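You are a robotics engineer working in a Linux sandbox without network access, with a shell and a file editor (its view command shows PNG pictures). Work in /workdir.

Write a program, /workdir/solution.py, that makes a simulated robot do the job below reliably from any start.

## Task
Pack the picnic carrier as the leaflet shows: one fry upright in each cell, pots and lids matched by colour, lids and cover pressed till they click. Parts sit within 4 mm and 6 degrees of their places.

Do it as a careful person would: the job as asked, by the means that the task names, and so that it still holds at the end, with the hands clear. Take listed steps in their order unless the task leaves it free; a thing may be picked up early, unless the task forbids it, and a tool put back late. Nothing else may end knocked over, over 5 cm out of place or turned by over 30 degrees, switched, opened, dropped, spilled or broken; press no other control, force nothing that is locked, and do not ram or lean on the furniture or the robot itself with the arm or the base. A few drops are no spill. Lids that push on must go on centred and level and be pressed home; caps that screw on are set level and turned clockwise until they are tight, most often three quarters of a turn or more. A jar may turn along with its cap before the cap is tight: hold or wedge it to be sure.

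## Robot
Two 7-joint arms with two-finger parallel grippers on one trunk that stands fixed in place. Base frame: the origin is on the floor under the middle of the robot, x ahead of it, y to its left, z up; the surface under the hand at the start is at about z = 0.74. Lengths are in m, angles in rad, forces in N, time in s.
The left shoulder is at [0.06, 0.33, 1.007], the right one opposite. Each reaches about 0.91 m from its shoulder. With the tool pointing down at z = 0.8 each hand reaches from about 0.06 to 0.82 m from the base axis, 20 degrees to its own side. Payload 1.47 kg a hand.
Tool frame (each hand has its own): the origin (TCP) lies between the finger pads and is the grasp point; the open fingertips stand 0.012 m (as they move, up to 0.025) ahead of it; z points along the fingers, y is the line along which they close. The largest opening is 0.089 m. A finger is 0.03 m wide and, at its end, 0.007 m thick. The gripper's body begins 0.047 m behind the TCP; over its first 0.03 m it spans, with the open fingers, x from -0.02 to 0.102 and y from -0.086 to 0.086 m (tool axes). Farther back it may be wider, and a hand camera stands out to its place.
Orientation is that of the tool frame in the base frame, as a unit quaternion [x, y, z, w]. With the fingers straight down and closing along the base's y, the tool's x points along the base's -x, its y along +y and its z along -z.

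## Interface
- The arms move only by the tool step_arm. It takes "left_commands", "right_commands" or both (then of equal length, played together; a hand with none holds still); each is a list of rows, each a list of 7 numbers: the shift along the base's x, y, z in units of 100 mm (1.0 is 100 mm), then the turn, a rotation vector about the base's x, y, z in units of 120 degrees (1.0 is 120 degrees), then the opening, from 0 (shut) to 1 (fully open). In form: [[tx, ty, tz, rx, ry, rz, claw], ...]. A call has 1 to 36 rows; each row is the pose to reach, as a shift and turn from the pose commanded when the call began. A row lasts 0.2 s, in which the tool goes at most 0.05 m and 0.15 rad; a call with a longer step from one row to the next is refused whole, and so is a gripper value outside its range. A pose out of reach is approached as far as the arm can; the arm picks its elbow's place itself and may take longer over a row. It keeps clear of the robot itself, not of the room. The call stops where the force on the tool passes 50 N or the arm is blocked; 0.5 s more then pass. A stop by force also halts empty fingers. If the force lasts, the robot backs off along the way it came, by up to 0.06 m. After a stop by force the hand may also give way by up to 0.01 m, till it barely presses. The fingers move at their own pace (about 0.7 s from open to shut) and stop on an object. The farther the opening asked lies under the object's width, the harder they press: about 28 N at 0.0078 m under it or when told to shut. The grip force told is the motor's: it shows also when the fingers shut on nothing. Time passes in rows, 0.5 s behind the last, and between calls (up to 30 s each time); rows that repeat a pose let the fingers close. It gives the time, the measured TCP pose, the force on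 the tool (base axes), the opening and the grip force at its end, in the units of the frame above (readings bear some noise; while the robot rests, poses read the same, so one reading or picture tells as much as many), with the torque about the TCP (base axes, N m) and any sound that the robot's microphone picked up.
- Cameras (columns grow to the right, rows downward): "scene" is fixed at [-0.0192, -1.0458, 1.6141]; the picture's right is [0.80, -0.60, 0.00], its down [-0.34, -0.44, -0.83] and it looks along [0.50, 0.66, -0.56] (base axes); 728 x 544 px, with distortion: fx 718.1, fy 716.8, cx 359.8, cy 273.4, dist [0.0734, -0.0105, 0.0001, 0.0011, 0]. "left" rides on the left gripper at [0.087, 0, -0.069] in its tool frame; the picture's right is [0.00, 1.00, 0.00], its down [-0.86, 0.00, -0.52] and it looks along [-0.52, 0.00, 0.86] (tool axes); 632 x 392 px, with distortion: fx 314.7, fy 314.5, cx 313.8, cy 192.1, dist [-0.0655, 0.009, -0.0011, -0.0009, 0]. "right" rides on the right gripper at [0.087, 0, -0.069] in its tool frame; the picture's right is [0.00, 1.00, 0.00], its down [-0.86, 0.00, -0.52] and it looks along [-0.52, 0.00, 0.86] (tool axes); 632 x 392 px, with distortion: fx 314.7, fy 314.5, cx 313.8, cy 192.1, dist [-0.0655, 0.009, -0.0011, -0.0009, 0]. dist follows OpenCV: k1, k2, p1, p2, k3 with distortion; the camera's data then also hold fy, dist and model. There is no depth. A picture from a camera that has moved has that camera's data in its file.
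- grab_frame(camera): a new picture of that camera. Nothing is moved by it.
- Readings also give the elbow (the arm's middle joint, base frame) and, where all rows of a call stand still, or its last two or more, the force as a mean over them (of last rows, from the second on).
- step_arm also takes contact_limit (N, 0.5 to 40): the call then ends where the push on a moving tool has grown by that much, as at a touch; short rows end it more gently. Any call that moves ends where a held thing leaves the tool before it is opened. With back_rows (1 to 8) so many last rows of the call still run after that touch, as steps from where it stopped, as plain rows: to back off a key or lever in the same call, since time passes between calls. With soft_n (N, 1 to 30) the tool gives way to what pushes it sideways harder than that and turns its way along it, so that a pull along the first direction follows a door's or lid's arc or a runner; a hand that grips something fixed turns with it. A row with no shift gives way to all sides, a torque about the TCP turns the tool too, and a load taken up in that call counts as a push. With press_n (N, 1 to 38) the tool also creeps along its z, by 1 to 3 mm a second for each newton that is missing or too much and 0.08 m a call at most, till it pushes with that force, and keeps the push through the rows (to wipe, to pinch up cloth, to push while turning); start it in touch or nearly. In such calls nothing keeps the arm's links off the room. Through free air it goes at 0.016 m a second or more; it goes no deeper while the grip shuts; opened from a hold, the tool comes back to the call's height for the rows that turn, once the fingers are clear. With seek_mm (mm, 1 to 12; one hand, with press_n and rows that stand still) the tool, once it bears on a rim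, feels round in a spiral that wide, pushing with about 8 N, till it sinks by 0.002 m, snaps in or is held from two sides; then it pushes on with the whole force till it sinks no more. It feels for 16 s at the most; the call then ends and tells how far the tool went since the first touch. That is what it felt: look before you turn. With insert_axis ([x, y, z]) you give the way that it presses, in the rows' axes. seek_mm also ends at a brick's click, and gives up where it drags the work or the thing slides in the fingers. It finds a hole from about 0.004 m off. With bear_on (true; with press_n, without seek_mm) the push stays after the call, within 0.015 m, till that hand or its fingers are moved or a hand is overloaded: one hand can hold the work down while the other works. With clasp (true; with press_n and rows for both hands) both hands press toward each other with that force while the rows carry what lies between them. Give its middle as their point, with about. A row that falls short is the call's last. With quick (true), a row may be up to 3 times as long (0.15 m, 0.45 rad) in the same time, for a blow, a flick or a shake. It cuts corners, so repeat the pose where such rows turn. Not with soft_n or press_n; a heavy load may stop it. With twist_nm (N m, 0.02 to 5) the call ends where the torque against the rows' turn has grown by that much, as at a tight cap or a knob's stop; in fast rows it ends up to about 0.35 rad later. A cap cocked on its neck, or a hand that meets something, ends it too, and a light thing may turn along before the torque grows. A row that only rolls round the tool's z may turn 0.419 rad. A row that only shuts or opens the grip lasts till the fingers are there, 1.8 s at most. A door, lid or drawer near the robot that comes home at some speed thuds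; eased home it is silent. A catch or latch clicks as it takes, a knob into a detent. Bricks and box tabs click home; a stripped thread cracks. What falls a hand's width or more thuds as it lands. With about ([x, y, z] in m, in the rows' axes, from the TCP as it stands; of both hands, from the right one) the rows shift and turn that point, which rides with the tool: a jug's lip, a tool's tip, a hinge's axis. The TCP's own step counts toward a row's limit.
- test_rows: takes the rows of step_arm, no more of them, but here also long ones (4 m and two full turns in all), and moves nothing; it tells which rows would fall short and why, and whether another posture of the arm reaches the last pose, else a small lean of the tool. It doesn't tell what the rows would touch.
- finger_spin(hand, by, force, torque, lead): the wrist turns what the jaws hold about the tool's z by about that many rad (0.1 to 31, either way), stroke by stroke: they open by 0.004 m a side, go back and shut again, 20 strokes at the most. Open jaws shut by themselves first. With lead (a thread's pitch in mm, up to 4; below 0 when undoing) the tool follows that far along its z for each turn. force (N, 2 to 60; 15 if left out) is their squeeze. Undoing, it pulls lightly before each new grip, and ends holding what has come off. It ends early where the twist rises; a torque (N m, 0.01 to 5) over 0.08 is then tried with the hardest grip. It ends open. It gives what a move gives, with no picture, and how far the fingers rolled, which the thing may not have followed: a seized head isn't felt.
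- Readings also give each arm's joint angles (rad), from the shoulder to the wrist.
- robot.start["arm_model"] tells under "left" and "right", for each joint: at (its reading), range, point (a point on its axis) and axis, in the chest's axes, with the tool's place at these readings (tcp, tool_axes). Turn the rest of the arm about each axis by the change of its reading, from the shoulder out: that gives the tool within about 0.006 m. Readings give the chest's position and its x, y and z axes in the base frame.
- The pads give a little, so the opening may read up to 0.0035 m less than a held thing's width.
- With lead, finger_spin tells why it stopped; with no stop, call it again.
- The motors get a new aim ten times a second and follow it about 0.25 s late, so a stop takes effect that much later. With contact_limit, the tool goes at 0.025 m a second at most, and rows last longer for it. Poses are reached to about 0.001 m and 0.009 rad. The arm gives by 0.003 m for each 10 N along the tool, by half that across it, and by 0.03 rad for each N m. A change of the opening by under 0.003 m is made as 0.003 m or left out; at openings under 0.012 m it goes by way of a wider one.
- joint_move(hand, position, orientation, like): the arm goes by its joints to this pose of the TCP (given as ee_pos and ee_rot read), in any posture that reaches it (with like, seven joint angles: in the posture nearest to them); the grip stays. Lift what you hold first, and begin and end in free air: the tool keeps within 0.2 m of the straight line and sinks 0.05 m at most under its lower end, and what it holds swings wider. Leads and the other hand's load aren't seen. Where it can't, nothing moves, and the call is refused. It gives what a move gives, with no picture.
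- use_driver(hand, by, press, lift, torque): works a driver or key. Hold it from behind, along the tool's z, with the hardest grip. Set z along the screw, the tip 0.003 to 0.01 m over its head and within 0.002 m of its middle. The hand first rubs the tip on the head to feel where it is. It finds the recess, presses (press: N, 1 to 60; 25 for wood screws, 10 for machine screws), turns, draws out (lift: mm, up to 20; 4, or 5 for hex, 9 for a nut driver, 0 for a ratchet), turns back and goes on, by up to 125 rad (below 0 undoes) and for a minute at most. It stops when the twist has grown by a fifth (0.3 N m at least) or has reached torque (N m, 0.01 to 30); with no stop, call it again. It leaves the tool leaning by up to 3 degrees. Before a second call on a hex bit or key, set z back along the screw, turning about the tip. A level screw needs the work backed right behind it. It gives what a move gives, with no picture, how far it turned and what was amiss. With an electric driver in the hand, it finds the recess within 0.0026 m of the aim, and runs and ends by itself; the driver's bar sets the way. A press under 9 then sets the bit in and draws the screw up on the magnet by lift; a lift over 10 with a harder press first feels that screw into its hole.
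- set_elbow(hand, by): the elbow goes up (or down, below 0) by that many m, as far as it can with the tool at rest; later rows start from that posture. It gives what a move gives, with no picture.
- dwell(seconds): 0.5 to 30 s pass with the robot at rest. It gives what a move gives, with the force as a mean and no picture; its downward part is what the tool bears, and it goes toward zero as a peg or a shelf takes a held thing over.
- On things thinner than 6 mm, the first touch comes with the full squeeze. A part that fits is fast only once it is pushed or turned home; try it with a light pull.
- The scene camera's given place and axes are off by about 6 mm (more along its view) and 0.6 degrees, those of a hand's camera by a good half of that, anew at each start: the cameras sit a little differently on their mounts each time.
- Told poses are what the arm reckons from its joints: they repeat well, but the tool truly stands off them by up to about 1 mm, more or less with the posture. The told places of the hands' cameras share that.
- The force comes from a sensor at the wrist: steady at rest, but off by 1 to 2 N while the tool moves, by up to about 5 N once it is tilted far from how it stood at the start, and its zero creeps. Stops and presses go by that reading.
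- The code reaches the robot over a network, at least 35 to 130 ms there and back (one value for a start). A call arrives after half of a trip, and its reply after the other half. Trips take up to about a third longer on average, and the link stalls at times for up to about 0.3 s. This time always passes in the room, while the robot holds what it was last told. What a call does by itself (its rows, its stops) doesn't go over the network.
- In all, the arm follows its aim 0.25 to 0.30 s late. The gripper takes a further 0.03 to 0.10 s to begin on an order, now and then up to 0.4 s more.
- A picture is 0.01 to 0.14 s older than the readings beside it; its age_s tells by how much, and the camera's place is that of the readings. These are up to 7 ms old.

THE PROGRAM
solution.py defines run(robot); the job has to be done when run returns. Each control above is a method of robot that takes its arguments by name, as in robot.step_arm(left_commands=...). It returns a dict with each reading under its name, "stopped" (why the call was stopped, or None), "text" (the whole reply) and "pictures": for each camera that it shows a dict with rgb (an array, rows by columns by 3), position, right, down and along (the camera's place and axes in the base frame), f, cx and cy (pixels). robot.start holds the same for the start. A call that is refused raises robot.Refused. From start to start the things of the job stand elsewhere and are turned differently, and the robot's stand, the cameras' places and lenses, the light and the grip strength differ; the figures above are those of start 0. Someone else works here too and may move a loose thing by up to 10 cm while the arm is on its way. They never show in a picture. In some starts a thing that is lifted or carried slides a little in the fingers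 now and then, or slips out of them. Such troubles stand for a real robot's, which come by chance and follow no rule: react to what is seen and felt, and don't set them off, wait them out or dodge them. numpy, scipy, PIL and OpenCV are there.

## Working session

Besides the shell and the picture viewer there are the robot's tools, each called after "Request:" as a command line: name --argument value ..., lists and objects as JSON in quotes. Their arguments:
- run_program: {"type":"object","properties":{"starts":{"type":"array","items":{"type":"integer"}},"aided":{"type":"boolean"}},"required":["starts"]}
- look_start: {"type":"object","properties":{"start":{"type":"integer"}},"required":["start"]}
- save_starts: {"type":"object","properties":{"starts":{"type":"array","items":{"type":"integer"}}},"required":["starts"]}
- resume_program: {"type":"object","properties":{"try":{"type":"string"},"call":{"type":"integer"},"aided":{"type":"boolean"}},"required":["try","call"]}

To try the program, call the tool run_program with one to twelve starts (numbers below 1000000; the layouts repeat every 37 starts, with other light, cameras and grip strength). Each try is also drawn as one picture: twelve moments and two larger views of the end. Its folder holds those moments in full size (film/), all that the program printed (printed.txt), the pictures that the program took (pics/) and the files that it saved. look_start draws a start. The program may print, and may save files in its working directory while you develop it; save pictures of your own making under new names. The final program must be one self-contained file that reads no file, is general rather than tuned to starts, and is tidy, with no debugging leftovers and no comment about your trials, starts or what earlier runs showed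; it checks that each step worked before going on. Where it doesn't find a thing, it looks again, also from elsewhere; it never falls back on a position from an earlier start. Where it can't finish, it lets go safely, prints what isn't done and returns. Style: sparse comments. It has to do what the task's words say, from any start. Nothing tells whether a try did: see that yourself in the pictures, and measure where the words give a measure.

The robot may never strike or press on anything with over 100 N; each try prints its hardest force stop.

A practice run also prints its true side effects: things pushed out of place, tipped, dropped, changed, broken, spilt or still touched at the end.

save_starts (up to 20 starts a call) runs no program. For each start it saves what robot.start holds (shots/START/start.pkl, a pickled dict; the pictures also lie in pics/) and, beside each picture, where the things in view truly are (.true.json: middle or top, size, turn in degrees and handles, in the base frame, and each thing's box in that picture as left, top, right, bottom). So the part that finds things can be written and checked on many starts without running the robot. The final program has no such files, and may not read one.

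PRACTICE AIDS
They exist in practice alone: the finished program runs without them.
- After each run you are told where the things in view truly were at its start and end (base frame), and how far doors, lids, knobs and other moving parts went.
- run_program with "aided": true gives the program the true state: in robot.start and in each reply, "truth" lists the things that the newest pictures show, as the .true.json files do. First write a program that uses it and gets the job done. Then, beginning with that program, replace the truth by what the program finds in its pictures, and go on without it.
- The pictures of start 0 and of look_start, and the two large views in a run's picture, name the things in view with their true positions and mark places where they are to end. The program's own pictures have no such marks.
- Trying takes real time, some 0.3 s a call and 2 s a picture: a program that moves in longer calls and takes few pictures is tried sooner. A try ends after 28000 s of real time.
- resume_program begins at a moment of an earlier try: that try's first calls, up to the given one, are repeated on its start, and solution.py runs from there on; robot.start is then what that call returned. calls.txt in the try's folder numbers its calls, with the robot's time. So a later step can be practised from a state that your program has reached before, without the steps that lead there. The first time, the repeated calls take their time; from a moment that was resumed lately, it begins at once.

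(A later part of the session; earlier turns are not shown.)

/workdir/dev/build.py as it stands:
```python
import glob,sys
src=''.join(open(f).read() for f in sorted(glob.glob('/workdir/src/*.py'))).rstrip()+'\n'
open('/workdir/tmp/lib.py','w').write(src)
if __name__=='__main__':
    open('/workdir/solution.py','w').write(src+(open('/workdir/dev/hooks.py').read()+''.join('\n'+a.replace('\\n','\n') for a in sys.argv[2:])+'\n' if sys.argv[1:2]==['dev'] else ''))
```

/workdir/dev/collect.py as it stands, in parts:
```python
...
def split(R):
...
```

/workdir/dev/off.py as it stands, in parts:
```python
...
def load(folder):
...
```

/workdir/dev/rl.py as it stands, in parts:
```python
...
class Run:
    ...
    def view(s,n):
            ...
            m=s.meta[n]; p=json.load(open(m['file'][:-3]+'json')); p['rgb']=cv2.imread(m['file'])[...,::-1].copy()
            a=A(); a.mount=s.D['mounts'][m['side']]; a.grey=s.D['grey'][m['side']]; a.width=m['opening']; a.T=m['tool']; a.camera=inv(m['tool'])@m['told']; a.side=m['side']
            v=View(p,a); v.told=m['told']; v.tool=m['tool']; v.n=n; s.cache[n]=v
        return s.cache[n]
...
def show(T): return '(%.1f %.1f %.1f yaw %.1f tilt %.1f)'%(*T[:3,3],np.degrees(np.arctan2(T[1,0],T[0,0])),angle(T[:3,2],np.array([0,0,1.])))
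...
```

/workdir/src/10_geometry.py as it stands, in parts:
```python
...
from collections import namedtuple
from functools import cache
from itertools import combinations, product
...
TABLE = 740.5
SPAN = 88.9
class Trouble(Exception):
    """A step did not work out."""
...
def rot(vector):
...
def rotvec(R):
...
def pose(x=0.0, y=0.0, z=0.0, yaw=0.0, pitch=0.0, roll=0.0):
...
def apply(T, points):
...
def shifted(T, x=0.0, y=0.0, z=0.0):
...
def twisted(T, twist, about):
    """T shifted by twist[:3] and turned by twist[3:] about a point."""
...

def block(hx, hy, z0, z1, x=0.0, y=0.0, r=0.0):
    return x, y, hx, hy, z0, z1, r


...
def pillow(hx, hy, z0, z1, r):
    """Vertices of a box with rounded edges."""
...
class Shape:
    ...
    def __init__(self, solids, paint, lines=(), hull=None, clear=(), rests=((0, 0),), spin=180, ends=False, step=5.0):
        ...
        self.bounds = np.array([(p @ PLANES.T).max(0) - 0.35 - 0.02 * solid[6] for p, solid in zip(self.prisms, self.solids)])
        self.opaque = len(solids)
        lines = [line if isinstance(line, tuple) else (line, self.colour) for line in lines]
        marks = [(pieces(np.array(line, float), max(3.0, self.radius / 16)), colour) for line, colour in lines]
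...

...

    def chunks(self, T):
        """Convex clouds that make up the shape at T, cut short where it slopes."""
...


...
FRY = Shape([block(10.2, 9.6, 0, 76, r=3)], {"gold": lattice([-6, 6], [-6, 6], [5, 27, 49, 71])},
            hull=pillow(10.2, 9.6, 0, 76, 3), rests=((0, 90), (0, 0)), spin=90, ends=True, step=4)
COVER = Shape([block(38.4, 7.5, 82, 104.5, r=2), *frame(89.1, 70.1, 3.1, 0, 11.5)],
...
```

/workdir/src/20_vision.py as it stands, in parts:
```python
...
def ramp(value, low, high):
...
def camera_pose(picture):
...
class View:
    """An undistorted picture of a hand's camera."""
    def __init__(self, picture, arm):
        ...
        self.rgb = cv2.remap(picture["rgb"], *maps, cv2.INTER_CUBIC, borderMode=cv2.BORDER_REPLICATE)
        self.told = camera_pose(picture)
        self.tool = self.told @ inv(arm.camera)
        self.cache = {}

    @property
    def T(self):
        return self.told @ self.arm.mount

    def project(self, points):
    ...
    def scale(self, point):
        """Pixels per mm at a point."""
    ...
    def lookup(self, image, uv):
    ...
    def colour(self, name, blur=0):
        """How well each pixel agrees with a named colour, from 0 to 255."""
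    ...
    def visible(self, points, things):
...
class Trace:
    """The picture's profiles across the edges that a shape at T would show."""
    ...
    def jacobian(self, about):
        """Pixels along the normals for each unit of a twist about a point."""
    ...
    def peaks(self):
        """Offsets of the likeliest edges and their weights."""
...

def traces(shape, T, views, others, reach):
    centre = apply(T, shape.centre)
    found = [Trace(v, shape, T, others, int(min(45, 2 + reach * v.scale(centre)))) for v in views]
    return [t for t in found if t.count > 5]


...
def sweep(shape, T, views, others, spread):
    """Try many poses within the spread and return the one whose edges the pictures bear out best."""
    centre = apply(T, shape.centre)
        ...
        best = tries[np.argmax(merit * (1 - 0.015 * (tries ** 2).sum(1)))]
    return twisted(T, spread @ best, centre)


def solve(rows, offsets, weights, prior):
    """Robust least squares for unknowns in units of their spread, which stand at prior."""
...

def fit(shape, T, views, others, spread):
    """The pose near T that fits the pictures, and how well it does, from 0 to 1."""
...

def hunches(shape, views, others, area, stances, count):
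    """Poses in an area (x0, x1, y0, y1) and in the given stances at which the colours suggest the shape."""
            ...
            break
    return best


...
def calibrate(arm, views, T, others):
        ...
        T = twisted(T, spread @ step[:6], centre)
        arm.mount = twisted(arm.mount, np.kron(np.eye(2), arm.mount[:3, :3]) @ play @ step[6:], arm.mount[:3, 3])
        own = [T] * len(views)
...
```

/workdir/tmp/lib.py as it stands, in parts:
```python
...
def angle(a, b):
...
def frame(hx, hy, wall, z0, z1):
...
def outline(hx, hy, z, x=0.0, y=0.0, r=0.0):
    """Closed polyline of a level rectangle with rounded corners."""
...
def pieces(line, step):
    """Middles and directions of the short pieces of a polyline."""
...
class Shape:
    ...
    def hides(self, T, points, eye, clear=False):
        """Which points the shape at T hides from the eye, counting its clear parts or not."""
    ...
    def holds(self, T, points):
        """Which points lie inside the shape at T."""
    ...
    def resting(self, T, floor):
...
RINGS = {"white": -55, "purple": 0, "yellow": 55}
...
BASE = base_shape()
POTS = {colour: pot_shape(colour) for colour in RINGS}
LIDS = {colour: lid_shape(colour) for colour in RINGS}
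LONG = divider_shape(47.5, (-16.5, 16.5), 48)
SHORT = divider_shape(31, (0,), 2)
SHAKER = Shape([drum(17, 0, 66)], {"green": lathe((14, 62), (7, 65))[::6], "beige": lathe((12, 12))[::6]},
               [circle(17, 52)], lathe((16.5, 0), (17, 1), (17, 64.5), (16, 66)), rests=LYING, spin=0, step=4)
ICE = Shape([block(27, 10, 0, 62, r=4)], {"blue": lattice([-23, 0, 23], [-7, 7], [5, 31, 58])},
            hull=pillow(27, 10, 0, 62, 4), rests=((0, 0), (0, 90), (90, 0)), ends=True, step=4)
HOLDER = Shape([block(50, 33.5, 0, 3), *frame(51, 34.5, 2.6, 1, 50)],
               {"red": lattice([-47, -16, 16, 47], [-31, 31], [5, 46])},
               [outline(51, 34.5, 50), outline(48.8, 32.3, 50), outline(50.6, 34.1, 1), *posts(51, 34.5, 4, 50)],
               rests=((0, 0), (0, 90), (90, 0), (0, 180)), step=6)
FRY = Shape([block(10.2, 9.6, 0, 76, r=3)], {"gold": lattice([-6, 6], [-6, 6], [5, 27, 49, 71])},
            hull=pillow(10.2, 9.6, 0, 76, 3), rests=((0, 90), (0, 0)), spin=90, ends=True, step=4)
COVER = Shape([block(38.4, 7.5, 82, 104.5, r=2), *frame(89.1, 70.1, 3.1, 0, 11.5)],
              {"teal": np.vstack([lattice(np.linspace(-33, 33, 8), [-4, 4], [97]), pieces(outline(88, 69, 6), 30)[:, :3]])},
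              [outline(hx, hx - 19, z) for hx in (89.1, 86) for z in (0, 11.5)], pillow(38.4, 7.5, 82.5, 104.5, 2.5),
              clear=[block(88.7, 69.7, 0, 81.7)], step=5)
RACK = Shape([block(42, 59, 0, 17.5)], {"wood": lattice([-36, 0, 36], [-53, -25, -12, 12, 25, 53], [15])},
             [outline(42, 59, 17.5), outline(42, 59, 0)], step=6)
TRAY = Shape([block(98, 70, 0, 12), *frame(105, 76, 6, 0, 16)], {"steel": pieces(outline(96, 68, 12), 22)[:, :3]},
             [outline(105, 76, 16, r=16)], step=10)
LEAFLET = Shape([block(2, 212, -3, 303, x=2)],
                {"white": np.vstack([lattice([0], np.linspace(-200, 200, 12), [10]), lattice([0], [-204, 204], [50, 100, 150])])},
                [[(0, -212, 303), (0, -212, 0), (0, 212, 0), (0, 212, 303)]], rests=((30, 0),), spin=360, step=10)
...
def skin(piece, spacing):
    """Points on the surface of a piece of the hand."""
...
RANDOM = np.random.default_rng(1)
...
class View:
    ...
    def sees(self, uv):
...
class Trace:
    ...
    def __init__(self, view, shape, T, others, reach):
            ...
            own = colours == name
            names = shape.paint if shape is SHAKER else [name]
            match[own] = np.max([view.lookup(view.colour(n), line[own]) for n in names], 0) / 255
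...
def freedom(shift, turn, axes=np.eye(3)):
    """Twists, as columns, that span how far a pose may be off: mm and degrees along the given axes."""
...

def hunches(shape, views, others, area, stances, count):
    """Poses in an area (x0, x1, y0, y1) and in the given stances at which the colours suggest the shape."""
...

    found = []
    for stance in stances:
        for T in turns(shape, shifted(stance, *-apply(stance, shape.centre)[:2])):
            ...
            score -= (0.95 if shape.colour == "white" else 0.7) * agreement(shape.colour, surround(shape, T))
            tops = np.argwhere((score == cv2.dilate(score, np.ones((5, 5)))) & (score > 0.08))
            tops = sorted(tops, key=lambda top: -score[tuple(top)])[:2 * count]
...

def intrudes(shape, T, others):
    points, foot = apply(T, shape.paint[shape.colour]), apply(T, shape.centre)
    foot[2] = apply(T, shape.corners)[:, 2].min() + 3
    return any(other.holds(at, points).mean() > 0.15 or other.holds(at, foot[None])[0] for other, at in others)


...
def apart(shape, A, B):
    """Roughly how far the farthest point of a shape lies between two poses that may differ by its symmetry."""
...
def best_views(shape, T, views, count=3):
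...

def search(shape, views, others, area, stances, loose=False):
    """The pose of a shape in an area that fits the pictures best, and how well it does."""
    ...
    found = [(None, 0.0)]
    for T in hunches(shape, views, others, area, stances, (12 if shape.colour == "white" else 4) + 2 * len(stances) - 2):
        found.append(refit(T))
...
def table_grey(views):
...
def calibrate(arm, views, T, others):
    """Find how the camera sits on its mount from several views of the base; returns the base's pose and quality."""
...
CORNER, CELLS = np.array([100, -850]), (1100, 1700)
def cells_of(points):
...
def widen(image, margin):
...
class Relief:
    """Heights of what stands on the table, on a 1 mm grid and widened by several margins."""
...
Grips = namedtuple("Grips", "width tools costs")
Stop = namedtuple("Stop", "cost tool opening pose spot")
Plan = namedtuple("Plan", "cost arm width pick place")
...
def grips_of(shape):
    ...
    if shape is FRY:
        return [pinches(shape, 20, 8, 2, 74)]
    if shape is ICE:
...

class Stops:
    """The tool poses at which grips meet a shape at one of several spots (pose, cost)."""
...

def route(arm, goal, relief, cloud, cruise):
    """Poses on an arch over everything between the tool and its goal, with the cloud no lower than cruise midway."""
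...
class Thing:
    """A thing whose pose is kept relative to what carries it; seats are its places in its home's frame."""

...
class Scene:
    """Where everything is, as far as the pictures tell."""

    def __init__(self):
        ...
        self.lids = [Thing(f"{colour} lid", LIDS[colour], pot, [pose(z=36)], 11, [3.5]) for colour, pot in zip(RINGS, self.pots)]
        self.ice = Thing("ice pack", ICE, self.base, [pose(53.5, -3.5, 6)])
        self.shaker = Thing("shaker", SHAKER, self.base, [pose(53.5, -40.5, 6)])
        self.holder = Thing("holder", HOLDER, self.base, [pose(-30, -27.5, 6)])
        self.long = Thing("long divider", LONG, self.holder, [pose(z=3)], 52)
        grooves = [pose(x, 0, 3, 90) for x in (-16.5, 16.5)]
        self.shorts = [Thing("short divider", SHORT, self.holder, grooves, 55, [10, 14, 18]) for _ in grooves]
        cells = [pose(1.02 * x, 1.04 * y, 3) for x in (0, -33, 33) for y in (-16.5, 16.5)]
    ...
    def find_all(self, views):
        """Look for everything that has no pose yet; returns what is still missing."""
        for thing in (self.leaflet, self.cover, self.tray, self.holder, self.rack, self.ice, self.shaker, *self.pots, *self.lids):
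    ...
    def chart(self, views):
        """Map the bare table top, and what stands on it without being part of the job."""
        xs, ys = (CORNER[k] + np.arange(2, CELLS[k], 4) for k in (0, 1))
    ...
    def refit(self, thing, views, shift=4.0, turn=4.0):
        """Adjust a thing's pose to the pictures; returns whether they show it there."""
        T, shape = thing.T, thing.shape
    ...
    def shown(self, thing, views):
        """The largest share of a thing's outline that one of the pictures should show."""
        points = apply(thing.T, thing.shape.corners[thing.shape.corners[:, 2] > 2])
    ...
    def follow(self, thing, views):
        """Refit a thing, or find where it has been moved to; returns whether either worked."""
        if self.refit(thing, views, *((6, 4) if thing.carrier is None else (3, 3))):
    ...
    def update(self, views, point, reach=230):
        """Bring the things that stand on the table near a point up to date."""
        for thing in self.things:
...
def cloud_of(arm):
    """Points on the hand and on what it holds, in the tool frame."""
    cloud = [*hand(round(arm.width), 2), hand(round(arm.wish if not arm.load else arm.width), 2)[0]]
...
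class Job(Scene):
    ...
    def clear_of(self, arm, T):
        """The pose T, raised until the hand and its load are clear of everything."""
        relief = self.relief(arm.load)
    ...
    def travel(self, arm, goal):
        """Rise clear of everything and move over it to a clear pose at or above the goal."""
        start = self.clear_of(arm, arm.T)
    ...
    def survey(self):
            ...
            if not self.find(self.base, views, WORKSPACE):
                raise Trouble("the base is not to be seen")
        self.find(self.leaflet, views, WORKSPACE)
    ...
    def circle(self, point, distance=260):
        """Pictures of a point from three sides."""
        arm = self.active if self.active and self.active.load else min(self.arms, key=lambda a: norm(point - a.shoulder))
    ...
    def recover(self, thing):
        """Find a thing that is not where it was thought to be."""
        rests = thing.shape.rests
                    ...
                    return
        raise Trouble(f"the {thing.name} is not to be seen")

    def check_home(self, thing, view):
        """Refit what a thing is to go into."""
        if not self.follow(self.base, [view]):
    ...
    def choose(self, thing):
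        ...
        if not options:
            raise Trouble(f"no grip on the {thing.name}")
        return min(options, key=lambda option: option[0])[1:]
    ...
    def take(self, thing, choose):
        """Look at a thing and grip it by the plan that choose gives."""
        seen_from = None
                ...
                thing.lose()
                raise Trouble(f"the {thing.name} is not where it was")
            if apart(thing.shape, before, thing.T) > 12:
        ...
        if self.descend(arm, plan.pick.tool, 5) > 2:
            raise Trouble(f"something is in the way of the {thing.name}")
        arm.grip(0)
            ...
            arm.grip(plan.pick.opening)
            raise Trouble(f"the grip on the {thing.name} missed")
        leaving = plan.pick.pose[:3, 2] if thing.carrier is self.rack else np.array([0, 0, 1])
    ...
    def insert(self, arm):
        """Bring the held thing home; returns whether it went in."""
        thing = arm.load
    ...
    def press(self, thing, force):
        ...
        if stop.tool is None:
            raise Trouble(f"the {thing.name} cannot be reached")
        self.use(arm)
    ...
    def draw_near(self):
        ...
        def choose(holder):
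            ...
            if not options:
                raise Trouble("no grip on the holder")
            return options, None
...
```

```bash
cd /workdir && cp -r src tmp/src_v1 && python - <<'E'
import re
def sub(f,a,b,n=1):
    s=open(f).read(); assert a in s,(f,a); open(f,'w').write(s.replace(a,b) if n==0 else s.replace(a,b,n))
G='src/10_geometry.py'
sub(G,'from functools import cache','from copy import copy\nfrom functools import cache')
sub(G,'''def block(hx''','''def gap(A, B, lever=50):
    """Distance between two poses, with their turn counted at the end of a lever."""
    return norm(A[:3, 3] - B[:3, 3]) + lever * norm(rotvec(A @ inv(B)))


def block(hx''')
sub(G,'''        self.opaque = len(solids)
''','''        self.opaque, self.members = len(solids), [(self, np.eye(4))]
''')
sub(G,'''    def chunks(self, T):''','''    def levelled(self, T):
        """T set straight if the shape stands nearly on a face, else None."""
        up = T[2, :3] * (abs(T[2, :3]) > 0.17)
        if np.count_nonzero(up) == 1 or not self.spin and not up[2]:
            return twisted(T, np.r_[0, 0, 0, np.cross(T[:3, :3] @ up / norm(up), (0, 0, 1))], apply(T, self.centre))
        return None

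    def joined(self, members):
        """This shape together with others that sit in it."""
        whole = copy(self)
        whole.members = self.members + members
        whole.paint = self.paint | {part.colour: apply(local, part.paint[part.colour])
                                    for part, local in members if part.colour != "white"}
        return whole

    def chunks(self, T):''')
sub(G,'hull=pillow(10.2, 9.6, 0, 76, 3)','hull=pillow(9.3, 9.1, 0.5, 75.5, 3.5)')
V='src/20_vision.py'
sub(V,'''        self.told = camera_pose(picture)
        self.tool = self.told @ inv(arm.camera)
        self.cache = {}

    @property
    def T(self):
        return self.told @ self.arm.mount
''','''        self.tool, self.cache = arm.T, {}

    @property
    def T(self):
        return self.tool @ self.arm.camera
''')
sub(V,'''def traces(shape, T, views, others, reach):
    centre = apply(T, shape.centre)
    found = [Trace(v, shape, T, others, int(min(45, 2 + reach * v.scale(centre)))) for v in views]
    return [t for t in found if t.count > 5]
''','''def placed(shape, T, others):
    """The members of a shape at T, each with all that may hide it."""
    members = [(part, T @ local) for part, local in shape.members]
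    return [(part, at, others + [m for m in members if m[1] is not at]) for part, at in members]


def traces(shape, T, views, others, reach):
    centre = apply(T, shape.centre)
    found = [Trace(v, *member, int(min(45, 2 + reach * v.scale(centre))))
             for v in views for member in placed(shape, T, others)]
    return [t for t in found if t.count > 5]
''')
sub(V,'''    """Try many poses within the spread and return the one whose edges the pictures bear out best."""''','''    """Try many twists within the spread and return the one whose edges the pictures bear out best."""''')
sub(V,'''    return twisted(T, spread @ best, centre)
''','''    return best
''')
s=open(V).read()
a=s.index('def fit(shape'); b=s.index('def hunches(')
s=s[:a]+'''def fit(shape, start, views, others, spread):
    """The pose near start that fits the pictures, and how well it does, from 0 to 1."""
    T, moved = start, np.zeros(6)
    for size in 1, 0.4, 0.16, 0, 0:
        if size:
            moved += size * sweep(shape, T, views, others, spread * size)
        elif found := traces(shape, T, views, others, 0):
            offsets, weights = np.hstack([t.peaks() for t in found])
            rows = np.vstack([t.jacobian(apply(T, shape.centre)) for t in found]) @ spread
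            moved += solve(rows, offsets, weights / max(weights.sum() / 16, 1), moved)
        T = twisted(start, spread @ moved, apply(start, shape.centre))
    return T, quality(shape, T, views, others)


def quality(shape, T, views, others):
    support = np.hstack([[0] * 4] + [t.support() for t in traces(shape, T, views, others, 0)]).mean()
    agree = []
    for part, at, hiding in placed(shape, T, others):
        for name, points in part.paint.items():
            points = apply(at, points)
            seen = np.hstack([v.lookup(v.colour(name, 1), v.project(points[v.visible(points, hiding)])) for v in views])
            if len(seen):
                agree += [seen.mean() / 255] * (2 if name == part.colour else 1)
    return support * ramp(np.mean(agree or [0]), 0, 0.5)


'''+s[b:]
s=s.replace('''        arm.mount = twisted(arm.mount, np.kron(np.eye(2), arm.mount[:3, :3]) @ play @ step[6:], arm.mount[:3, 3])''','''        arm.camera = twisted(arm.camera, np.kron(np.eye(2), arm.camera[:3, :3]) @ play @ step[6:], arm.camera[:3, 3])''')
open(V,'w').write(s)
E
cat > src/30_arm.py <<'E'
# ---------------------------------------------------------------- arms

def tool(x, y, z, yaw, lean=0.0):
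    """A tool pose with the camera toward yaw, leaning so that the camera rises."""
    return pose(x, y, z, yaw, -lean) @ pose(roll=180)


class Arm:
    POSTURE = np.array([-0.2, -0.7, 0, 2.4, 0, 1.5, -0.2])

    def __init__(self, robot, side):
        self.robot, self.side, self.sign = robot, side, 1 if side == "left" else -1
        self.shoulder, self.rest = np.array([60.0, 330 * self.sign, 1007]), tool(330, 400 * self.sign, 1060, 0)
        self.grey, self.floor, self.shunned = None, TABLE, []
        self.wish, self.load, self.hold, self.clicks = SPAN, None, 0.0, 0
        self.read(robot.start)
        self.aim = self.T
        self.camera = inv(self.T) @ camera_pose(robot.start["pictures"][side])

    def read(self, reply):
        def get(key):
            return np.array(reply[f"{self.side}_{key}"], float)

        self.T = pose(*get("ee_pos") * 1000)
        self.T[:3, :3] = Rotation.from_quat(get("ee_rot")).as_matrix()
        self.width, self.joints = float(get("opening")) * 1000, get("joint angles")
        self.stopped, self.force = reply.get("stopped") or "", get("wrist_force")
        self.clicks += any(line.startswith("heard") and ("snap" in line or "click" in line)
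                           for line in reply.get("text", "").splitlines())
        if self.load and self.width < 0.45 * self.hold:
            thing, self.load = self.load, None
            thing.lose()
            self.aim = self.T
            raise Trouble(f"the {thing.name} left the fingers")

    def look(self):
        reply = self.robot.grab_frame(camera=self.side)
        self.read(reply)
        return View(reply["pictures"][self.side], self)

    def azimuth(self, points):
        return np.arctan2(points[..., 1] - self.shoulder[1], points[..., 0] - self.shoulder[0])

    def slack(self, tools):
        """How much farther the arm could stretch at these tool poses."""
        z = tools[..., :3, 2]
        flange = tools[..., :3, 3] - 246.7 * z - self.shoulder
        along = (flange * z).sum(-1)
        return 648.8 - np.hypot(along, norm(flange - along[..., None] * z, axis=-1) - 76)

    def bearing(self, tools):
        """The camera's bearing from straight outward; the wrist cannot roll through 180 degrees."""
        x, z = tools[..., :3, 0], tools[..., :3, 2]
        level = x[..., :2] + z[..., :2] * (x[..., 2] / (1 - z[..., 2]))[..., None]
        return (np.arctan2(level[..., 1], level[..., 0]) - self.azimuth(tools[..., :3, 3]) + np.pi) % (2 * np.pi) - np.pi

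    def strain(self, tools):
        """How awkward tool poses are; infinite where they are out of reach."""
        slack = np.minimum(self.slack(tools), self.slack(pose(z=45) @ tools) + 4)
        bearing, lean = np.degrees(abs(self.bearing(tools))), np.degrees(np.arccos(np.clip(-tools[:, 2, 2], -1, 1)))
        cost = (lean / 30) ** 2 + (np.maximum(bearing - 100, 0) / 35) ** 2
        cost += (np.maximum(30 - slack, 0) / 15) ** 2 + (np.maximum(slack - 340, 0) / 50) ** 2
        for T in self.shunned:
            near = norm(tools[:, :3, 3] - T[:3, 3], axis=1) < 70
            cost += 4 * near * (norm(tools[:, :3, :3] - T[:3, :3], axis=(1, 2)) < 0.6)
        return np.where((slack > 5) & (slack < 430) & (bearing < 150) & (abs(tools[:, 2, 1]) < 0.45), cost, np.inf)

    def within_reach(self, T, slack=6):
        inward = -np.array([np.cos(self.azimuth(T[:3, 3])), np.sin(self.azimuth(T[:3, 3]))])
        for _ in range(4):
            T = shifted(T, *inward * max(slack - self.slack(T), 0))
        return T

    def coordinates(self, T):
        """Place, swing of the tool from straight down, and unwound yaw."""
        axis, bearing = np.cross((0, 0, -1), T[:3, 2]), self.bearing(T)
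        if T is self.T and abs(bearing) > 2.7:
            bearing += 2 * np.pi * round((self.sign * self.joints[6] - bearing) / (2 * np.pi))
        swing = axis[:2] / max(norm(axis), 1e-9) * np.arctan2(norm(axis), -T[2, 2])
        return np.r_[T[:3, 3], swing, bearing + self.azimuth(T[:3, 3])]

    @staticmethod
    def posed(c):
        T = tool(*c[:3], np.degrees(c[5]))
        T[:3, :3] = rot([c[3], c[4], 0]) @ T[:3, :3]
        return T

    def steps(self, poses, step, turn=0.13):
        """The way through the poses in steps no longer than given."""
        way = [self.coordinates(self.T)]
        for goal in map(self.coordinates, poses):
            change = goal - way[-1]
            count = int(max(norm(change[:3]) / step, (norm(change[3:5]) + abs(change[5])) / turn)) + 1
            way += list(np.linspace(way[-1], goal, count + 1)[1:])
        return [self.posed(c) for c in way[1:]]

    def commands(self, poses):
        rows = [[*(T - self.aim)[:3, 3] / 100, *rotvec(T @ inv(self.aim)) / np.radians(120), self.wish / SPAN] for T in poses]
        return {f"{self.side}_commands": np.array(rows).tolist()}

    def can(self, *poses):
        """Whether the arm could go through the poses."""
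        way = self.steps(poses, 150, 0.5)
        way = [way[i] for i in sorted({int(i) for i in np.linspace(0, len(way) - 1, 36)})]
        try:
            return "short" not in self.robot.test_rows(**self.commands(way))["text"]
        except self.robot.Refused:
            return False

    def play(self, poses, **options):
        try:
            self.read(self.robot.step_arm(**self.commands(poses), **options))
        except self.robot.Refused as refusal:
            self.aim = self.T
            raise Trouble(f"move refused: {refusal}") from None
        # Rows count from the commanded pose, which stands off the measured one while the tool pushes.
        push = -self.force @ (poses[-1] - self.T)[:3, 3] / max(gap(poses[-1], self.T, 0), 1)
        self.aim = poses[-1] if push > 4 and not self.stopped else self.T

    def go(self, *poses, step=45.0, touch=None):
        """Move through the poses. With touch (N), stop at a push that strong and return True."""
        way, limit = self.steps(poses, step), {"contact_limit": touch} if touch else {}
        way += way[-1:] * 2
        while way:
            count = len(way) if len(way) <= 30 else 24
            if turned := [k for k in range(count) if gap(way[k], shifted(self.T, *(way[k] - self.T)[:3, 3]), 1) > 2.9]:
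                count = max(turned[0], 1)
            self.play(way[:count], **limit)
            if "left the tool" in self.stopped:
                way = self.steps(way[np.argmin([gap(T, self.T, 140) for T in way]):], step)
            elif touch and (self.stopped or self.aim is not self.T):
                return True
            elif self.stopped or gap(self.T, way[count - 1], 60) > 9:
                self.shunned.append(way[-1])
                raise Trouble(f"the {self.side} arm did not get there. {self.stopped}")
            else:
                way = way[count:]
        return False

    def grip(self, opening):
        self.wish = min(opening, SPAN)
        self.play([self.aim] * 2)

    def unwind(self):
        """At rest, bring the joints back to their usual posture."""
        if abs(self.joints - self.POSTURE).max() > 0.5:
            place = {"position": (self.rest[:3, 3] / 1000).tolist(),
                     "orientation": Rotation.from_matrix(self.rest[:3, :3]).as_quat().tolist()}
            with suppress(self.robot.Refused):
                self.read(self.robot.joint_move(hand=self.side, like=self.POSTURE.tolist(), **place))
                self.aim = self.T

    def aiming(self, point, bearing, lean, distance):
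        """A tool pose whose camera looks at a point."""
        T = tool(0, 0, 0, np.degrees(self.azimuth(np.array(point))) + bearing, lean)
        return self.within_reach(shifted(T, *(point - apply(T @ self.camera, [0, 0, distance]))), 25)


E
sed -i 's/^from copy import copy/from contextlib import suppress\nfrom copy import copy/' src/10_geometry.py; grep -n "heard" runs/0*/printed.txt runs/013_start1/log.txt | grep -o "heard[^']*" | sort | uniq -c
```

```text
      5 heard: snap
```

```bash
cd /workdir && python - <<'E'
def sub(f,a,b,n=1):
    s=open(f).read(); assert a in s,(f,a); open(f,'w').write(s.replace(a,b) if n==0 else s.replace(a,b,n))
A='src/30_arm.py'
sub(A,'''            count = len(way) if len(way) <= 30 else 24
            if turned := [k for k in range(count) if gap(way[k], shifted(self.T, *(way[k] - self.T)[:3, 3]), 1) > 2.9]:
                count = max(turned[0], 1)
''','''            count = len(way) if len(way) <= 24 else 22
''')
P='src/40_plan.py'
s=open(P).read()
a=s.index('class Stops:'); b=s.index('def route(')
s=s[:a]+'''def variants(shape, spots):
    """The spots in all the turns that look alike."""
    return [spot._replace(pose=spot.pose @ twin) for spot in spots for twin in shape.twins]


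class Stops:
    """The tool poses at which grips meet a shape at one of several spots."""

    def __init__(self, arm, shape, grips, spots, relief, gaps):
        self.shape, self.width, self.spots, self.relief, self.gaps = shape, grips.width, spots, relief, gaps
        poses = np.array([spot.pose for spot in spots]).reshape(-1, 4, 4)
        self.grip, self.spot = np.nonzero(grips.tools[:, :3, 2] @ poses[:, 2, :3].T < -0.48)
        self.tools = poses[self.spot] @ grips.tools[self.grip]
        self.costs = arm.strain(self.tools) + np.array([spot.cost for spot in spots])[self.spot]
        self.costs += 0.15 * abs(arm.bearing(self.tools) - arm.bearing(arm.T))
        for cloud, margin in zip(hand(round(self.width), 99), (0, 5)):
            fine = np.isfinite(self.costs)
            self.costs[fine] += np.where(relief.rise(self.tools[fine], cloud, margin) > -1.5 - margin, np.inf, 0)
        self.bounds = np.full(len(grips.tools), np.inf)
        np.minimum.at(self.bounds, self.grip, self.costs)

    def crowding(self, T, at, opening):
        fingers, body = hand(round(opening))
        fingers = np.vstack([fingers, hand(round(self.width), 2)[0]])
        if self.relief.rise(T, fingers, 0) > -1.5 or self.relief.rise(T, body, 5) > -5:
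            return np.inf
        whole = np.vstack([*hand(round(opening), 2), hand(round(self.width) + 3, 2)[0] + (0, 0, 1.5)])
        if self.shape.hides(at, apply(T, whole), T[:3, 3] + (0, 0, 1e6), clear=True).any():
            return np.inf
        return np.dot([self.relief.rise(T, fingers, 2) > -1.5, self.relief.rise(T, fingers, 5) > -1.5,
                       self.relief.rise(T, body, 12) > -12], [2, 0.6, 1.2])

    def best(self, grip):
        best = Stop(np.inf, None, None, None)
        for i in sorted(np.nonzero((self.grip == grip) & np.isfinite(self.costs))[0], key=self.costs.__getitem__):
            for k, spare in enumerate(self.gaps):
                if self.costs[i] + k < best.cost:
                    opening, spot = float(np.clip(self.width + spare, 13 * (spare > 0), SPAN)), self.spots[self.spot[i]]
                    cost = self.costs[i] + k + self.crowding(self.tools[i], spot.pose, opening)
                    best = Stop(cost, self.tools[i], opening, spot) if cost < best.cost else best
        return best


WIDE, NARROW = (15, 9), (9, 5)


def best_plan(arms, shape, starts, goals, relief):
    """The best way to take a shape at one of the starts to one of the goals; arms maps each arm to a cost."""
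    trials, best = [], Plan(np.inf, None, None, None, None)
    starts, goals = variants(shape, starts), variants(shape, goals)
    for arm, grips in product(arms, grips_of(shape)):
        pick = Stops(arm, shape, grips, starts, relief, WIDE)
        usable = np.nonzero(np.isfinite(pick.bounds))[0]
        place = Stops(arm, shape, Grips(grips.width, grips.tools[usable], None), goals, relief, NARROW)
        trials += [(cost + pick.bounds[g] + place.bounds[k], cost, arm, pick, g, place, k)
                   for k, (g, cost) in enumerate(zip(usable, grips.costs[usable] + arms[arm]))]
    for bound, cost, arm, pick, g, place, k in sorted(trials, key=lambda t: t[0])[:1200]:
        if bound >= best.cost:
            break
        last = place.best(k)
        first = pick.best(g) if cost + pick.bounds[g] + last.cost < best.cost else None
        if first and cost + first.cost + last.cost < best.cost:
            best = Plan(cost + first.cost + last.cost, arm, pick.width, first, last)
    return best


'''+s[b:]
s=s.replace('''Stop = namedtuple("Stop", "cost tool opening pose spot")''','''Spot = namedtuple("Spot", "pose cost seat drop", defaults=(0.0, None, 0.0))
Stop = namedtuple("Stop", "cost tool opening spot")''')
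s=s.replace('pinches(shape, 20, 8, 2, 74)','pinches(shape, 19.3, 7.5, 3, 73)')
open(P,'w').write(s)
E
cat > src/50_scene.py <<'E'
# ---------------------------------------------------------------- the things on the table

WORKSPACE = 300, 1020, -650, 650
FOUND = 0.45


class Thing:
    """A thing whose pose is kept relative to what carries it; seats are its places in its home's frame."""

    def __init__(self, name, shape, home=None, seats=(), entry=26, drops=(0,)):
        self.name, self.shape, self.home, self.seats, self.entry, self.drops = name, shape, home, seats, entry, drops
        self.carrier = self.local = self.seat = self.last = None

    @property
    def T(self):
        if self.carrier is None:
            return self.local
        return None if (T := self.carrier.T) is None else T @ self.local

    @property
    def centre(self):
        return apply(self.T, self.shape.centre)

    def put(self, T, carrier=None, seat=None):
        self.carrier, self.local, self.seat = carrier, T if carrier is None else inv(carrier.T) @ T, seat

    def lose(self):
        self.last = self.last if self.T is None else self.centre
        self.put(None)

    def rides(self, other):
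        return self is other or isinstance(self.carrier, Thing) and self.carrier.rides(other)


def around(point, reach):
    return point[0] - reach, point[0] + reach, point[1] - reach, point[1] + reach


class Scene:
    """Where everything is, as far as the pictures tell."""

    def __init__(self):
        self.base, self.leaflet = Thing("base", BASE), Thing("leaflet", LEAFLET)
        self.tray, self.rack = Thing("tray", TRAY), Thing("rack", RACK)
        self.pots = [Thing(f"{c} pot", POTS[c], self.base, [pose(x, 37, 6)]) for c, x in RINGS.items()]
        self.lids = [Thing(f"{c} lid", LIDS[c], pot, [pose(z=36)], 12, [3.5]) for c, pot in zip(RINGS, self.pots)]
        self.shaker = Thing("shaker", SHAKER, self.base, [pose(53.5, -40.5, 6)])
        self.ice = Thing("ice pack", ICE, self.base, [pose(53.5, -3.5, 6)])
        self.holder = Thing("holder", HOLDER, self.base, [pose(-30, -27.5, 6)])
        self.long = Thing("long divider", LONG, self.holder, [pose(z=3)], 53)
        grooves = [pose(x, 0, 3, 90) for x in (-16.5, 16.5)]
        self.shorts = [Thing("short divider", SHORT, self.holder, grooves, 56, [10, 14, 18]) for _ in grooves]
        cells = [pose(1.02 * x, 1.04 * y, 3) for x in (0, -33, 33) for y in (-16.5, 16.5)]
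        self.fries = [Thing("fry", FRY, self.holder, cells, 57, [0, 6, 12, 20]) for _ in cells]
        self.cover = Thing("cover", COVER, self.base, [pose(z=16)], 19, [2])
        self.parts = [*self.pots, *self.lids, self.shaker, self.ice, self.holder, self.long, *self.shorts,
                      *self.fries, self.cover]
        self.things = [self.base, self.leaflet, self.tray, self.rack, *self.parts]
        self.floor = TABLE
        self.bare = self.clutter = np.zeros(CELLS, bool)

    def others(self, thing=None):
        """Shapes and poses of everything but a thing and what it carries."""
        return [(t.shape, t.T) for t in self.things if t.T is not None and not t.rides(thing)]

    def model(self, thing):
        """A thing's shape with what sits firmly in it, and the loose things that it carries."""
        riders = [t for t in self.parts if t is not thing and t.T is not None and t.rides(thing)]
        firm = [t for t in riders if t.shape not in (FRY, LONG, SHORT)]
        shape = thing.shape.joined([(t.shape, inv(thing.T) @ t.T) for t in firm]) if firm else thing.shape
        return shape, [(t.shape, t.T) for t in riders if t not in firm]

    def relief(self, without=None):
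        return Relief(self.others(without), np.float32(self.floor) + np.float32(100) * self.clutter)

    def find(self, thing, views, area, rests=None, floor=0.0, loose=False):
        stances = [thing.shape.resting(rest, self.floor + floor) for rest in rests or thing.shape.rests[:1]]
        T, q = search(self.model(thing)[0], views, self.others(thing), area, stances, loose, self.bare)
        if q > (0.52 if thing is self.base else 0.38 if thing is self.cover else FOUND):
            thing.put(T)
            return True
        return False

    def find_all(self, views):
        """Look for everything that has no pose yet; returns what is still missing."""
        for thing in (self.leaflet, self.cover, self.tray, self.holder, self.rack, self.ice, self.shaker,
                      *self.pots, *self.lids):
            if thing.T is None:
                self.find(thing, views, WORKSPACE)
        for fry in self.fries if self.tray.T is not None else ():
            if fry.T is None and self.find(fry, views, around(self.tray.centre, 115), floor=12.5):
                fry.put(fry.T, self.tray)
        if self.long.T is None and self.rack.T is not None:
            def support(T):
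                at = T @ pose(0, 40, 6)
                return fit(LONG, at, best_views(LONG, at, views), self.others(), freedom((0.3, 2, 1), (0, 0, 1), at))[1]

            self.rack.put(max((self.rack.T @ twin for twin in RACK.twins), key=support))
            for divider, y in zip((self.long, *self.shorts), (40, 0, -40)):
                divider.put(self.rack.T @ pose(0, y, 6), self.rack)
        return [thing for thing in self.things if thing.T is None]

    def chart(self, views):
        """Map the bare table top, and what stands on it without being part of the job."""
        xs, ys = (CORNER[k] + np.arange(2, CELLS[k], 4) for k in (0, 1))
        grid = np.stack(np.meshgrid(xs, ys, self.floor, indexing="ij"), -1)[:, :, 0]
        plain = np.zeros(grid.shape[:2], bool)
        for view in views:
            uv = view.project(grid)
            plain |= (view.lookup(view.colour("table", 1), uv) > 128) & view.sees(uv)
        known = widen(Relief(self.others(), np.float32(0)).maps[12][2::4, 2::4], 5) > 0
        deep = np.nonzero(plain[:, abs(ys - self.base.T[1, 3]) < 300].mean(1) > 0.2)[0]
        wide = np.nonzero(plain[deep].mean(0) > 0.2)[0]
        top = np.zeros(plain.shape, np.uint8)
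        top[deep[0] + 2:deep[-1], wide[0] + 2:wide[-1] - 2] = 1
        bare = top * cv2.morphologyEx((plain | known).astype(np.uint8), cv2.MORPH_CLOSE, np.ones((3, 3)))
        clutter = cv2.morphologyEx(top - bare, cv2.MORPH_OPEN, np.ones((7, 7)))
        self.bare, self.clutter = (np.kron(m, np.ones((4, 4), np.uint8)) > 0 for m in (bare, clutter))

    def refit(self, thing, views, shift=6.0, turn=4.0, least=0.8 * FOUND):
        """Adjust a thing's pose to the pictures; returns whether they show it there."""
        (shape, loose), start = self.model(thing), thing.shape.levelled(thing.T)
        if thing.carrier is self.rack:
            start, spread = thing.T, freedom((3, 2, 0.5), (3, 0, 2), thing.T)
        elif thing.shape is FRY and thing.seat is not None:
            spread = freedom((5, 5, 2), (8, 8, 12))
        elif thing.seat is not None:
            spread = freedom((shift, shift, 0), (0, 0, turn))
        elif start is None:
            start, spread = thing.T, freedom(shift, 2 * turn)
        else:
            spread = freedom((shift, shift, 0.8), (0.3, 0.3, turn))
            if abs(apply(start, shape.corners)[:, 2].min() - self.floor) < 4:
                start = shape.resting(start, self.floor)
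        T, q = fit(shape, thing.T if start is None else start, views, self.others(thing) + loose, spread)
        if q > least:
            thing.put(T, thing.carrier, thing.seat)
        return q > least

    def shown(self, thing, views):
        """The largest share of a thing's outline that one of the pictures should show."""
        points = apply(thing.T, thing.shape.corners[thing.shape.corners[:, 2] > 2])
        return max(view.visible(points, self.others(thing)).mean() for view in views)

    def follow(self, thing, views):
        """Refit a thing, or find where it has been moved to; returns whether either worked."""
        if thing.seat is not None:
            return self.refit(thing, views, 2, 2)
        if self.refit(thing, views):
            return True
        height = apply(thing.T, thing.shape.corners)[:, 2].min() - self.floor
        axes = [2] if not thing.shape.spin else [0, 1, 2]
        rest = max(thing.shape.rests, key=lambda rest: -norm(rest[2, axes] - thing.T[2, axes]))
        return any(self.find(thing, views, around(thing.centre, 125), [rest], floor)
                   for floor in ([height, 0] if height > 4 else [0]))

    def update(self, views, point, reach=230):
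        """Bring the things that stand on the table near a point up to date."""
        for thing in self.things:
            if thing.carrier is None and thing.T is not None and thing is not self.leaflet:
                if norm(thing.centre[:2] - point[:2]) < reach and self.shown(thing, views) > 0.7:
                    self.follow(thing, views)

    def starts(self, thing):
        """Where a thing can be gripped; a divider in its rack gives way by tilting."""
        if thing.carrier is not self.rack:
            return [Spot(thing.T)]
        return [Spot(thing.T @ pose(z=44, roll=tilt) @ pose(z=-44), 3 * (tilt != 0) + (tilt / 5) ** 2)
                for tilt in range(-24, 25, 4)]

    def goals(self, thing):
        """Where a thing may be let go in its home; the inner cells are best filled first."""
        taken = [other.seat for other in self.parts if other is not thing and other.seats is thing.seats]
        return [Spot(thing.home.T @ seat @ pose(z=drop), 0.15 * (drop - thing.drops[0]) + 0.8 * (k > 1), k, drop)
                for k, seat in enumerate(thing.seats) if k not in taken for drop in thing.drops]

    def parking(self, thing):
        """Where a thing can be put down and gripped anew."""
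        if thing.shape in (LONG, SHORT):
            slots = [self.rack.T @ pose(0, y, 6) for y in (-40, 0, 40)]
            return [Spot(T) for T in slots if not intrudes(thing.shape, T, self.others(thing), RACK)]
        free = self.bare & (self.relief(thing).maps[0] < self.floor + 1)
        room = cv2.distanceTransform(free.astype(np.uint8), cv2.DIST_L2, 5)[::10, ::10] - norm(thing.shape.half[:2])
        xs, ys = np.meshgrid(*(CORNER[k] + np.arange(0, CELLS[k], 10) for k in (0, 1)), indexing="ij")
        spots = []
        for x, y in (thing.T[:2, 3], (500, 0)):
            merit = np.minimum(room, 70) - 0.15 * np.hypot(xs - x, ys - y) - 1e3 * (room < 14)
            i = np.unravel_index(merit.argmax(), merit.shape)
            for rest in thing.shape.rests if merit[i] > -500 else ():
                for yaw in range(0, 360, 45) if thing.shape.spin or abs(rest[2, 2]) < 0.5 else [0]:
                    T = thing.shape.resting(pose(yaw=yaw) @ rest, self.floor)
                    spots.append(Spot(shifted(T, *(np.array([xs[i], ys[i]]) - apply(T, thing.shape.centre)[:2]))))
        return spots


E
cat > src/60_job.py <<'E'
# ---------------------------------------------------------------- the job

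def cloud_of(arm):
    """Points on the hand and on what it holds, in the tool frame."""
    cloud = [*hand(round(arm.width), 2), hand(round(arm.width if arm.load else arm.wish), 2)[0]]
    if arm.load:
        low, high = arm.load.shape.centre - arm.load.shape.half, arm.load.shape.centre + arm.load.shape.half
        box = [(low[0], high[0], low[1], high[1], z) for z in (low[2], high[2])]
        cloud.append(apply(arm.load.local, skin(box, 9)))
    return np.vstack(cloud)


def over(T, other):
    """T at the height of another pose."""
    return shifted(T, z=other[2, 3] - T[2, 3])


class Job(Scene):
    def __init__(self, robot):
        super().__init__()
        self.arms = [Arm(robot, "left"), Arm(robot, "right")]
        self.active = None

    # moving

    def use(self, arm):
        if self.active is not arm:
            self.park()
        self.active, self.floor = arm, arm.floor

    def park(self):
        if arm := self.active:
            self.travel(arm, arm.rest)
            arm.unwind()
            self.active = None

    def clear_of(self, arm, T):
        """The pose T, raised until the hand and its load are clear of everything."""
        relief = self.relief(arm.load)
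        for _ in range(2):
            T = arm.within_reach(shifted(T, z=max(relief.rise(T, cloud_of(arm), 12) + 12, 0)), 4)
        return T

    def travel(self, arm, goal):
        """Rise clear of everything and move over it to a clear pose at or above the goal."""
        start = self.clear_of(arm, arm.T)
        if start[2, 3] > arm.T[2, 3] + 2:
            arm.go(arm.within_reach(shifted(arm.T, z=min(40, start[2, 3] - arm.T[2, 3])), 2), start, step=20)
        goal, cruise = self.clear_of(arm, goal), self.floor + (20 if arm.load else 115)
        if gap(arm.T, goal) > 3:
            arm.go(*route(arm, goal, self.relief(arm.load), cloud_of(arm), cruise), step=30 if arm.load else 45)

    def descend(self, arm, T, touch, slow=6):
        """Go straight down to T until something is touched; returns how far short of T the tool stopped."""
        height = max(arm.T[2, 3] - T[2, 3], 0)
        if gap(arm.T, over(T, arm.T)) > 3:
            arm.go(arm.within_reach(over(T, arm.T), 1), step=20)
        heights = [height, *np.arange(height, slow, -5), *np.arange(min(slow, height), 0, -2), 0]
        arm.go(*(arm.within_reach(shifted(T, z=h), 1) for h in heights), step=8, touch=touch)
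        return arm.T[2, 3] - T[2, 3]

    def back_off(self, arm, height):
        arm.go(arm.within_reach(shifted(arm.T, z=height), 1), step=12)

    # looking

    def sweep_table(self, shift=0):
        self.park()
        views = []
        for arm in self.arms:
            for x, y in (540, 380), (720, 350), (720, 40), (540, 70):
                T = tool(0, 0, 0, 0, 31)
                point = np.array([x - shift, (y + 2 * shift) * arm.sign, TABLE])
                arm.go(arm.within_reach(shifted(T, *(point - apply(T @ arm.camera, [0, 0, 410])))))
                views.append(arm.look())
            arm.grey = table_grey(views[-4:]) if arm.grey is None else arm.grey
            arm.go(arm.rest)
            arm.unwind()
        return views

    def survey(self):
        for arm in self.arms[::-1]:
            arm.go(shifted(arm.T, z=max(1050 - arm.T[2, 3], 0)), arm.rest)
            arm.unwind()
        views = self.sweep_table()
        if not self.find(self.base, views, WORKSPACE):
            views += self.sweep_table(50)
            if not self.find(self.base, views, WORKSPACE):
                raise Trouble("the base is not to be seen")
        self.find(self.leaflet, views, WORKSPACE)
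        for arm in self.arms:
            self.use(arm)
            close = []
            for bearing, lean in (110, 0), (0, 15), (-80, 0), (-145, 0):
                self.travel(arm, arm.aiming(self.base.centre, arm.sign * bearing, lean, 280))
                close.append(arm.look())
            T, _ = calibrate(arm, close, self.base.T, [])
            self.base.put(T)
            arm.floor = T[2, 3]
        for view in views:
            view.cache.clear()
        self.floor = np.mean([arm.floor for arm in self.arms])
        if self.find_all(views):
            views += self.sweep_table(50)
            for thing in self.find_all(views):
                thing.last = self.base.centre
        self.chart(views)

    def circle(self, point, distance=280):
        """Pictures of a point from three sides."""
        arm = min(self.arms, key=lambda a: (not a.load, norm(point - a.shoulder) - 80 * (a is self.active)))
        self.use(arm)
        views = []
        for bearing in sorted((-100, 0, 100), reverse=bool(arm.bearing(arm.T) > 0)):
            self.travel(arm, arm.aiming(np.r_[point[:2], self.floor + 20], bearing, 0 if bearing else 5, distance))
            views.append(arm.look())
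        return views

    def recover(self, thing):
        """Find a thing that is not where it was thought to be."""
        rests = thing.shape.rests
        for wide in False, True:
            views = self.sweep_table() if wide else self.circle(thing.last)
            self.update(views, thing.last)
            if self.find(thing, views, WORKSPACE if wide else around(thing.last, 190), rests):
                return
            if any(self.find(thing, views, around(thing.last, 130), rests, floor, True) for floor in (8, 25, 50)):
                return
        raise Trouble(f"the {thing.name} is not to be seen")

    def check_home(self, thing, view):
        """Refit what a thing is to go into."""
        if not self.follow(self.base, [view]):
            if not self.follow(self.base, self.circle(self.base.centre, 330)):
                raise Trouble("the base is not to be seen")
        elif thing.home is not self.base:
            self.refit(thing.home, [view], 1.2, 1.2, 0.7)

    def check_grip(self, arm, view):
        """Refit the held thing, which may have slid in the fingers."""
        def refit(shift, turn):
            spread = freedom((shift, 0.6, shift), (0.6, turn, 0.6), arm.T)
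            return fit(thing.shape, thing.T, [view], self.others(thing), spread)

        thing = arm.load
        T, q = refit(1.3, 1.5)
        if q < 0.7:
            slid, better = refit(12, 22)
            T, q = (slid, better) if better > max(q + 0.15, 0.4) else (T, q)
        if q > 0.3:
            thing.put(T, arm)

    # handling

    def choose(self, thing):
        """The best way to move a thing: home if it can be, else to where it can be gripped anew."""
        arms = {arm: 0.8 * (arm is not self.active) for arm in self.arms}
        relief, starts, goals = self.relief(thing), self.starts(thing), self.goals(thing)
        best = best_plan(arms, thing.shape, starts, goals, relief)
        least = best.cost - 8
        for spot in self.parking(thing) if least > 10 else ():
            there = best_plan(arms, thing.shape, starts, [spot], relief)
            if there.cost < least and apart(thing.shape, spot.pose, thing.T) > 15:
                onward = best_plan(arms, thing.shape, [spot], goals, relief).cost
                aimless = 100 + angle(spot.pose[:3, 2], goals[0].pose[:3, 2]) + 20 * RANDOM.random()
                if there.cost + min(onward, aimless) < least:
                    best, least = there, there.cost + min(onward, aimless)
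        if best.arm is None:
            raise Trouble(f"no grip on the {thing.name}")
        return best

    @staticmethod
    def vantage(thing, T):
        """A pose behind a grip from which the camera sees the thing well."""
        if T[2, 0] < -0.1 or T[2, 0] > 0.6:
            T = tool(*thing.centre, np.degrees(np.arctan2(T[1, 0], T[0, 0])), 30 * (T[2, 0] > 0))
        return T @ pose(z=apply(inv(T), thing.centre)[2] - 55 - 1.1 * thing.shape.radius)

    def study(self, thing, arm, vantage):
        """Look at a thing from close by; returns whether it was where it was thought to be."""
        views, before = [], thing.T
        if thing.shape in (LONG, SHORT):
            self.travel(arm, min((vantage @ pose(y=y) for y in (-75, 75)), key=lambda T: -arm.slack(T)))
            views.append(arm.look())
        self.travel(arm, vantage)
        views.append(arm.look())
        self.update(views, arm.T[:3, 3])
        if not self.follow(thing, views):
            thing.lose()
            raise Trouble(f"the {thing.name} is not where it was")
        return apart(thing.shape, before, thing.T) < 12

    def take(self, thing, choose):
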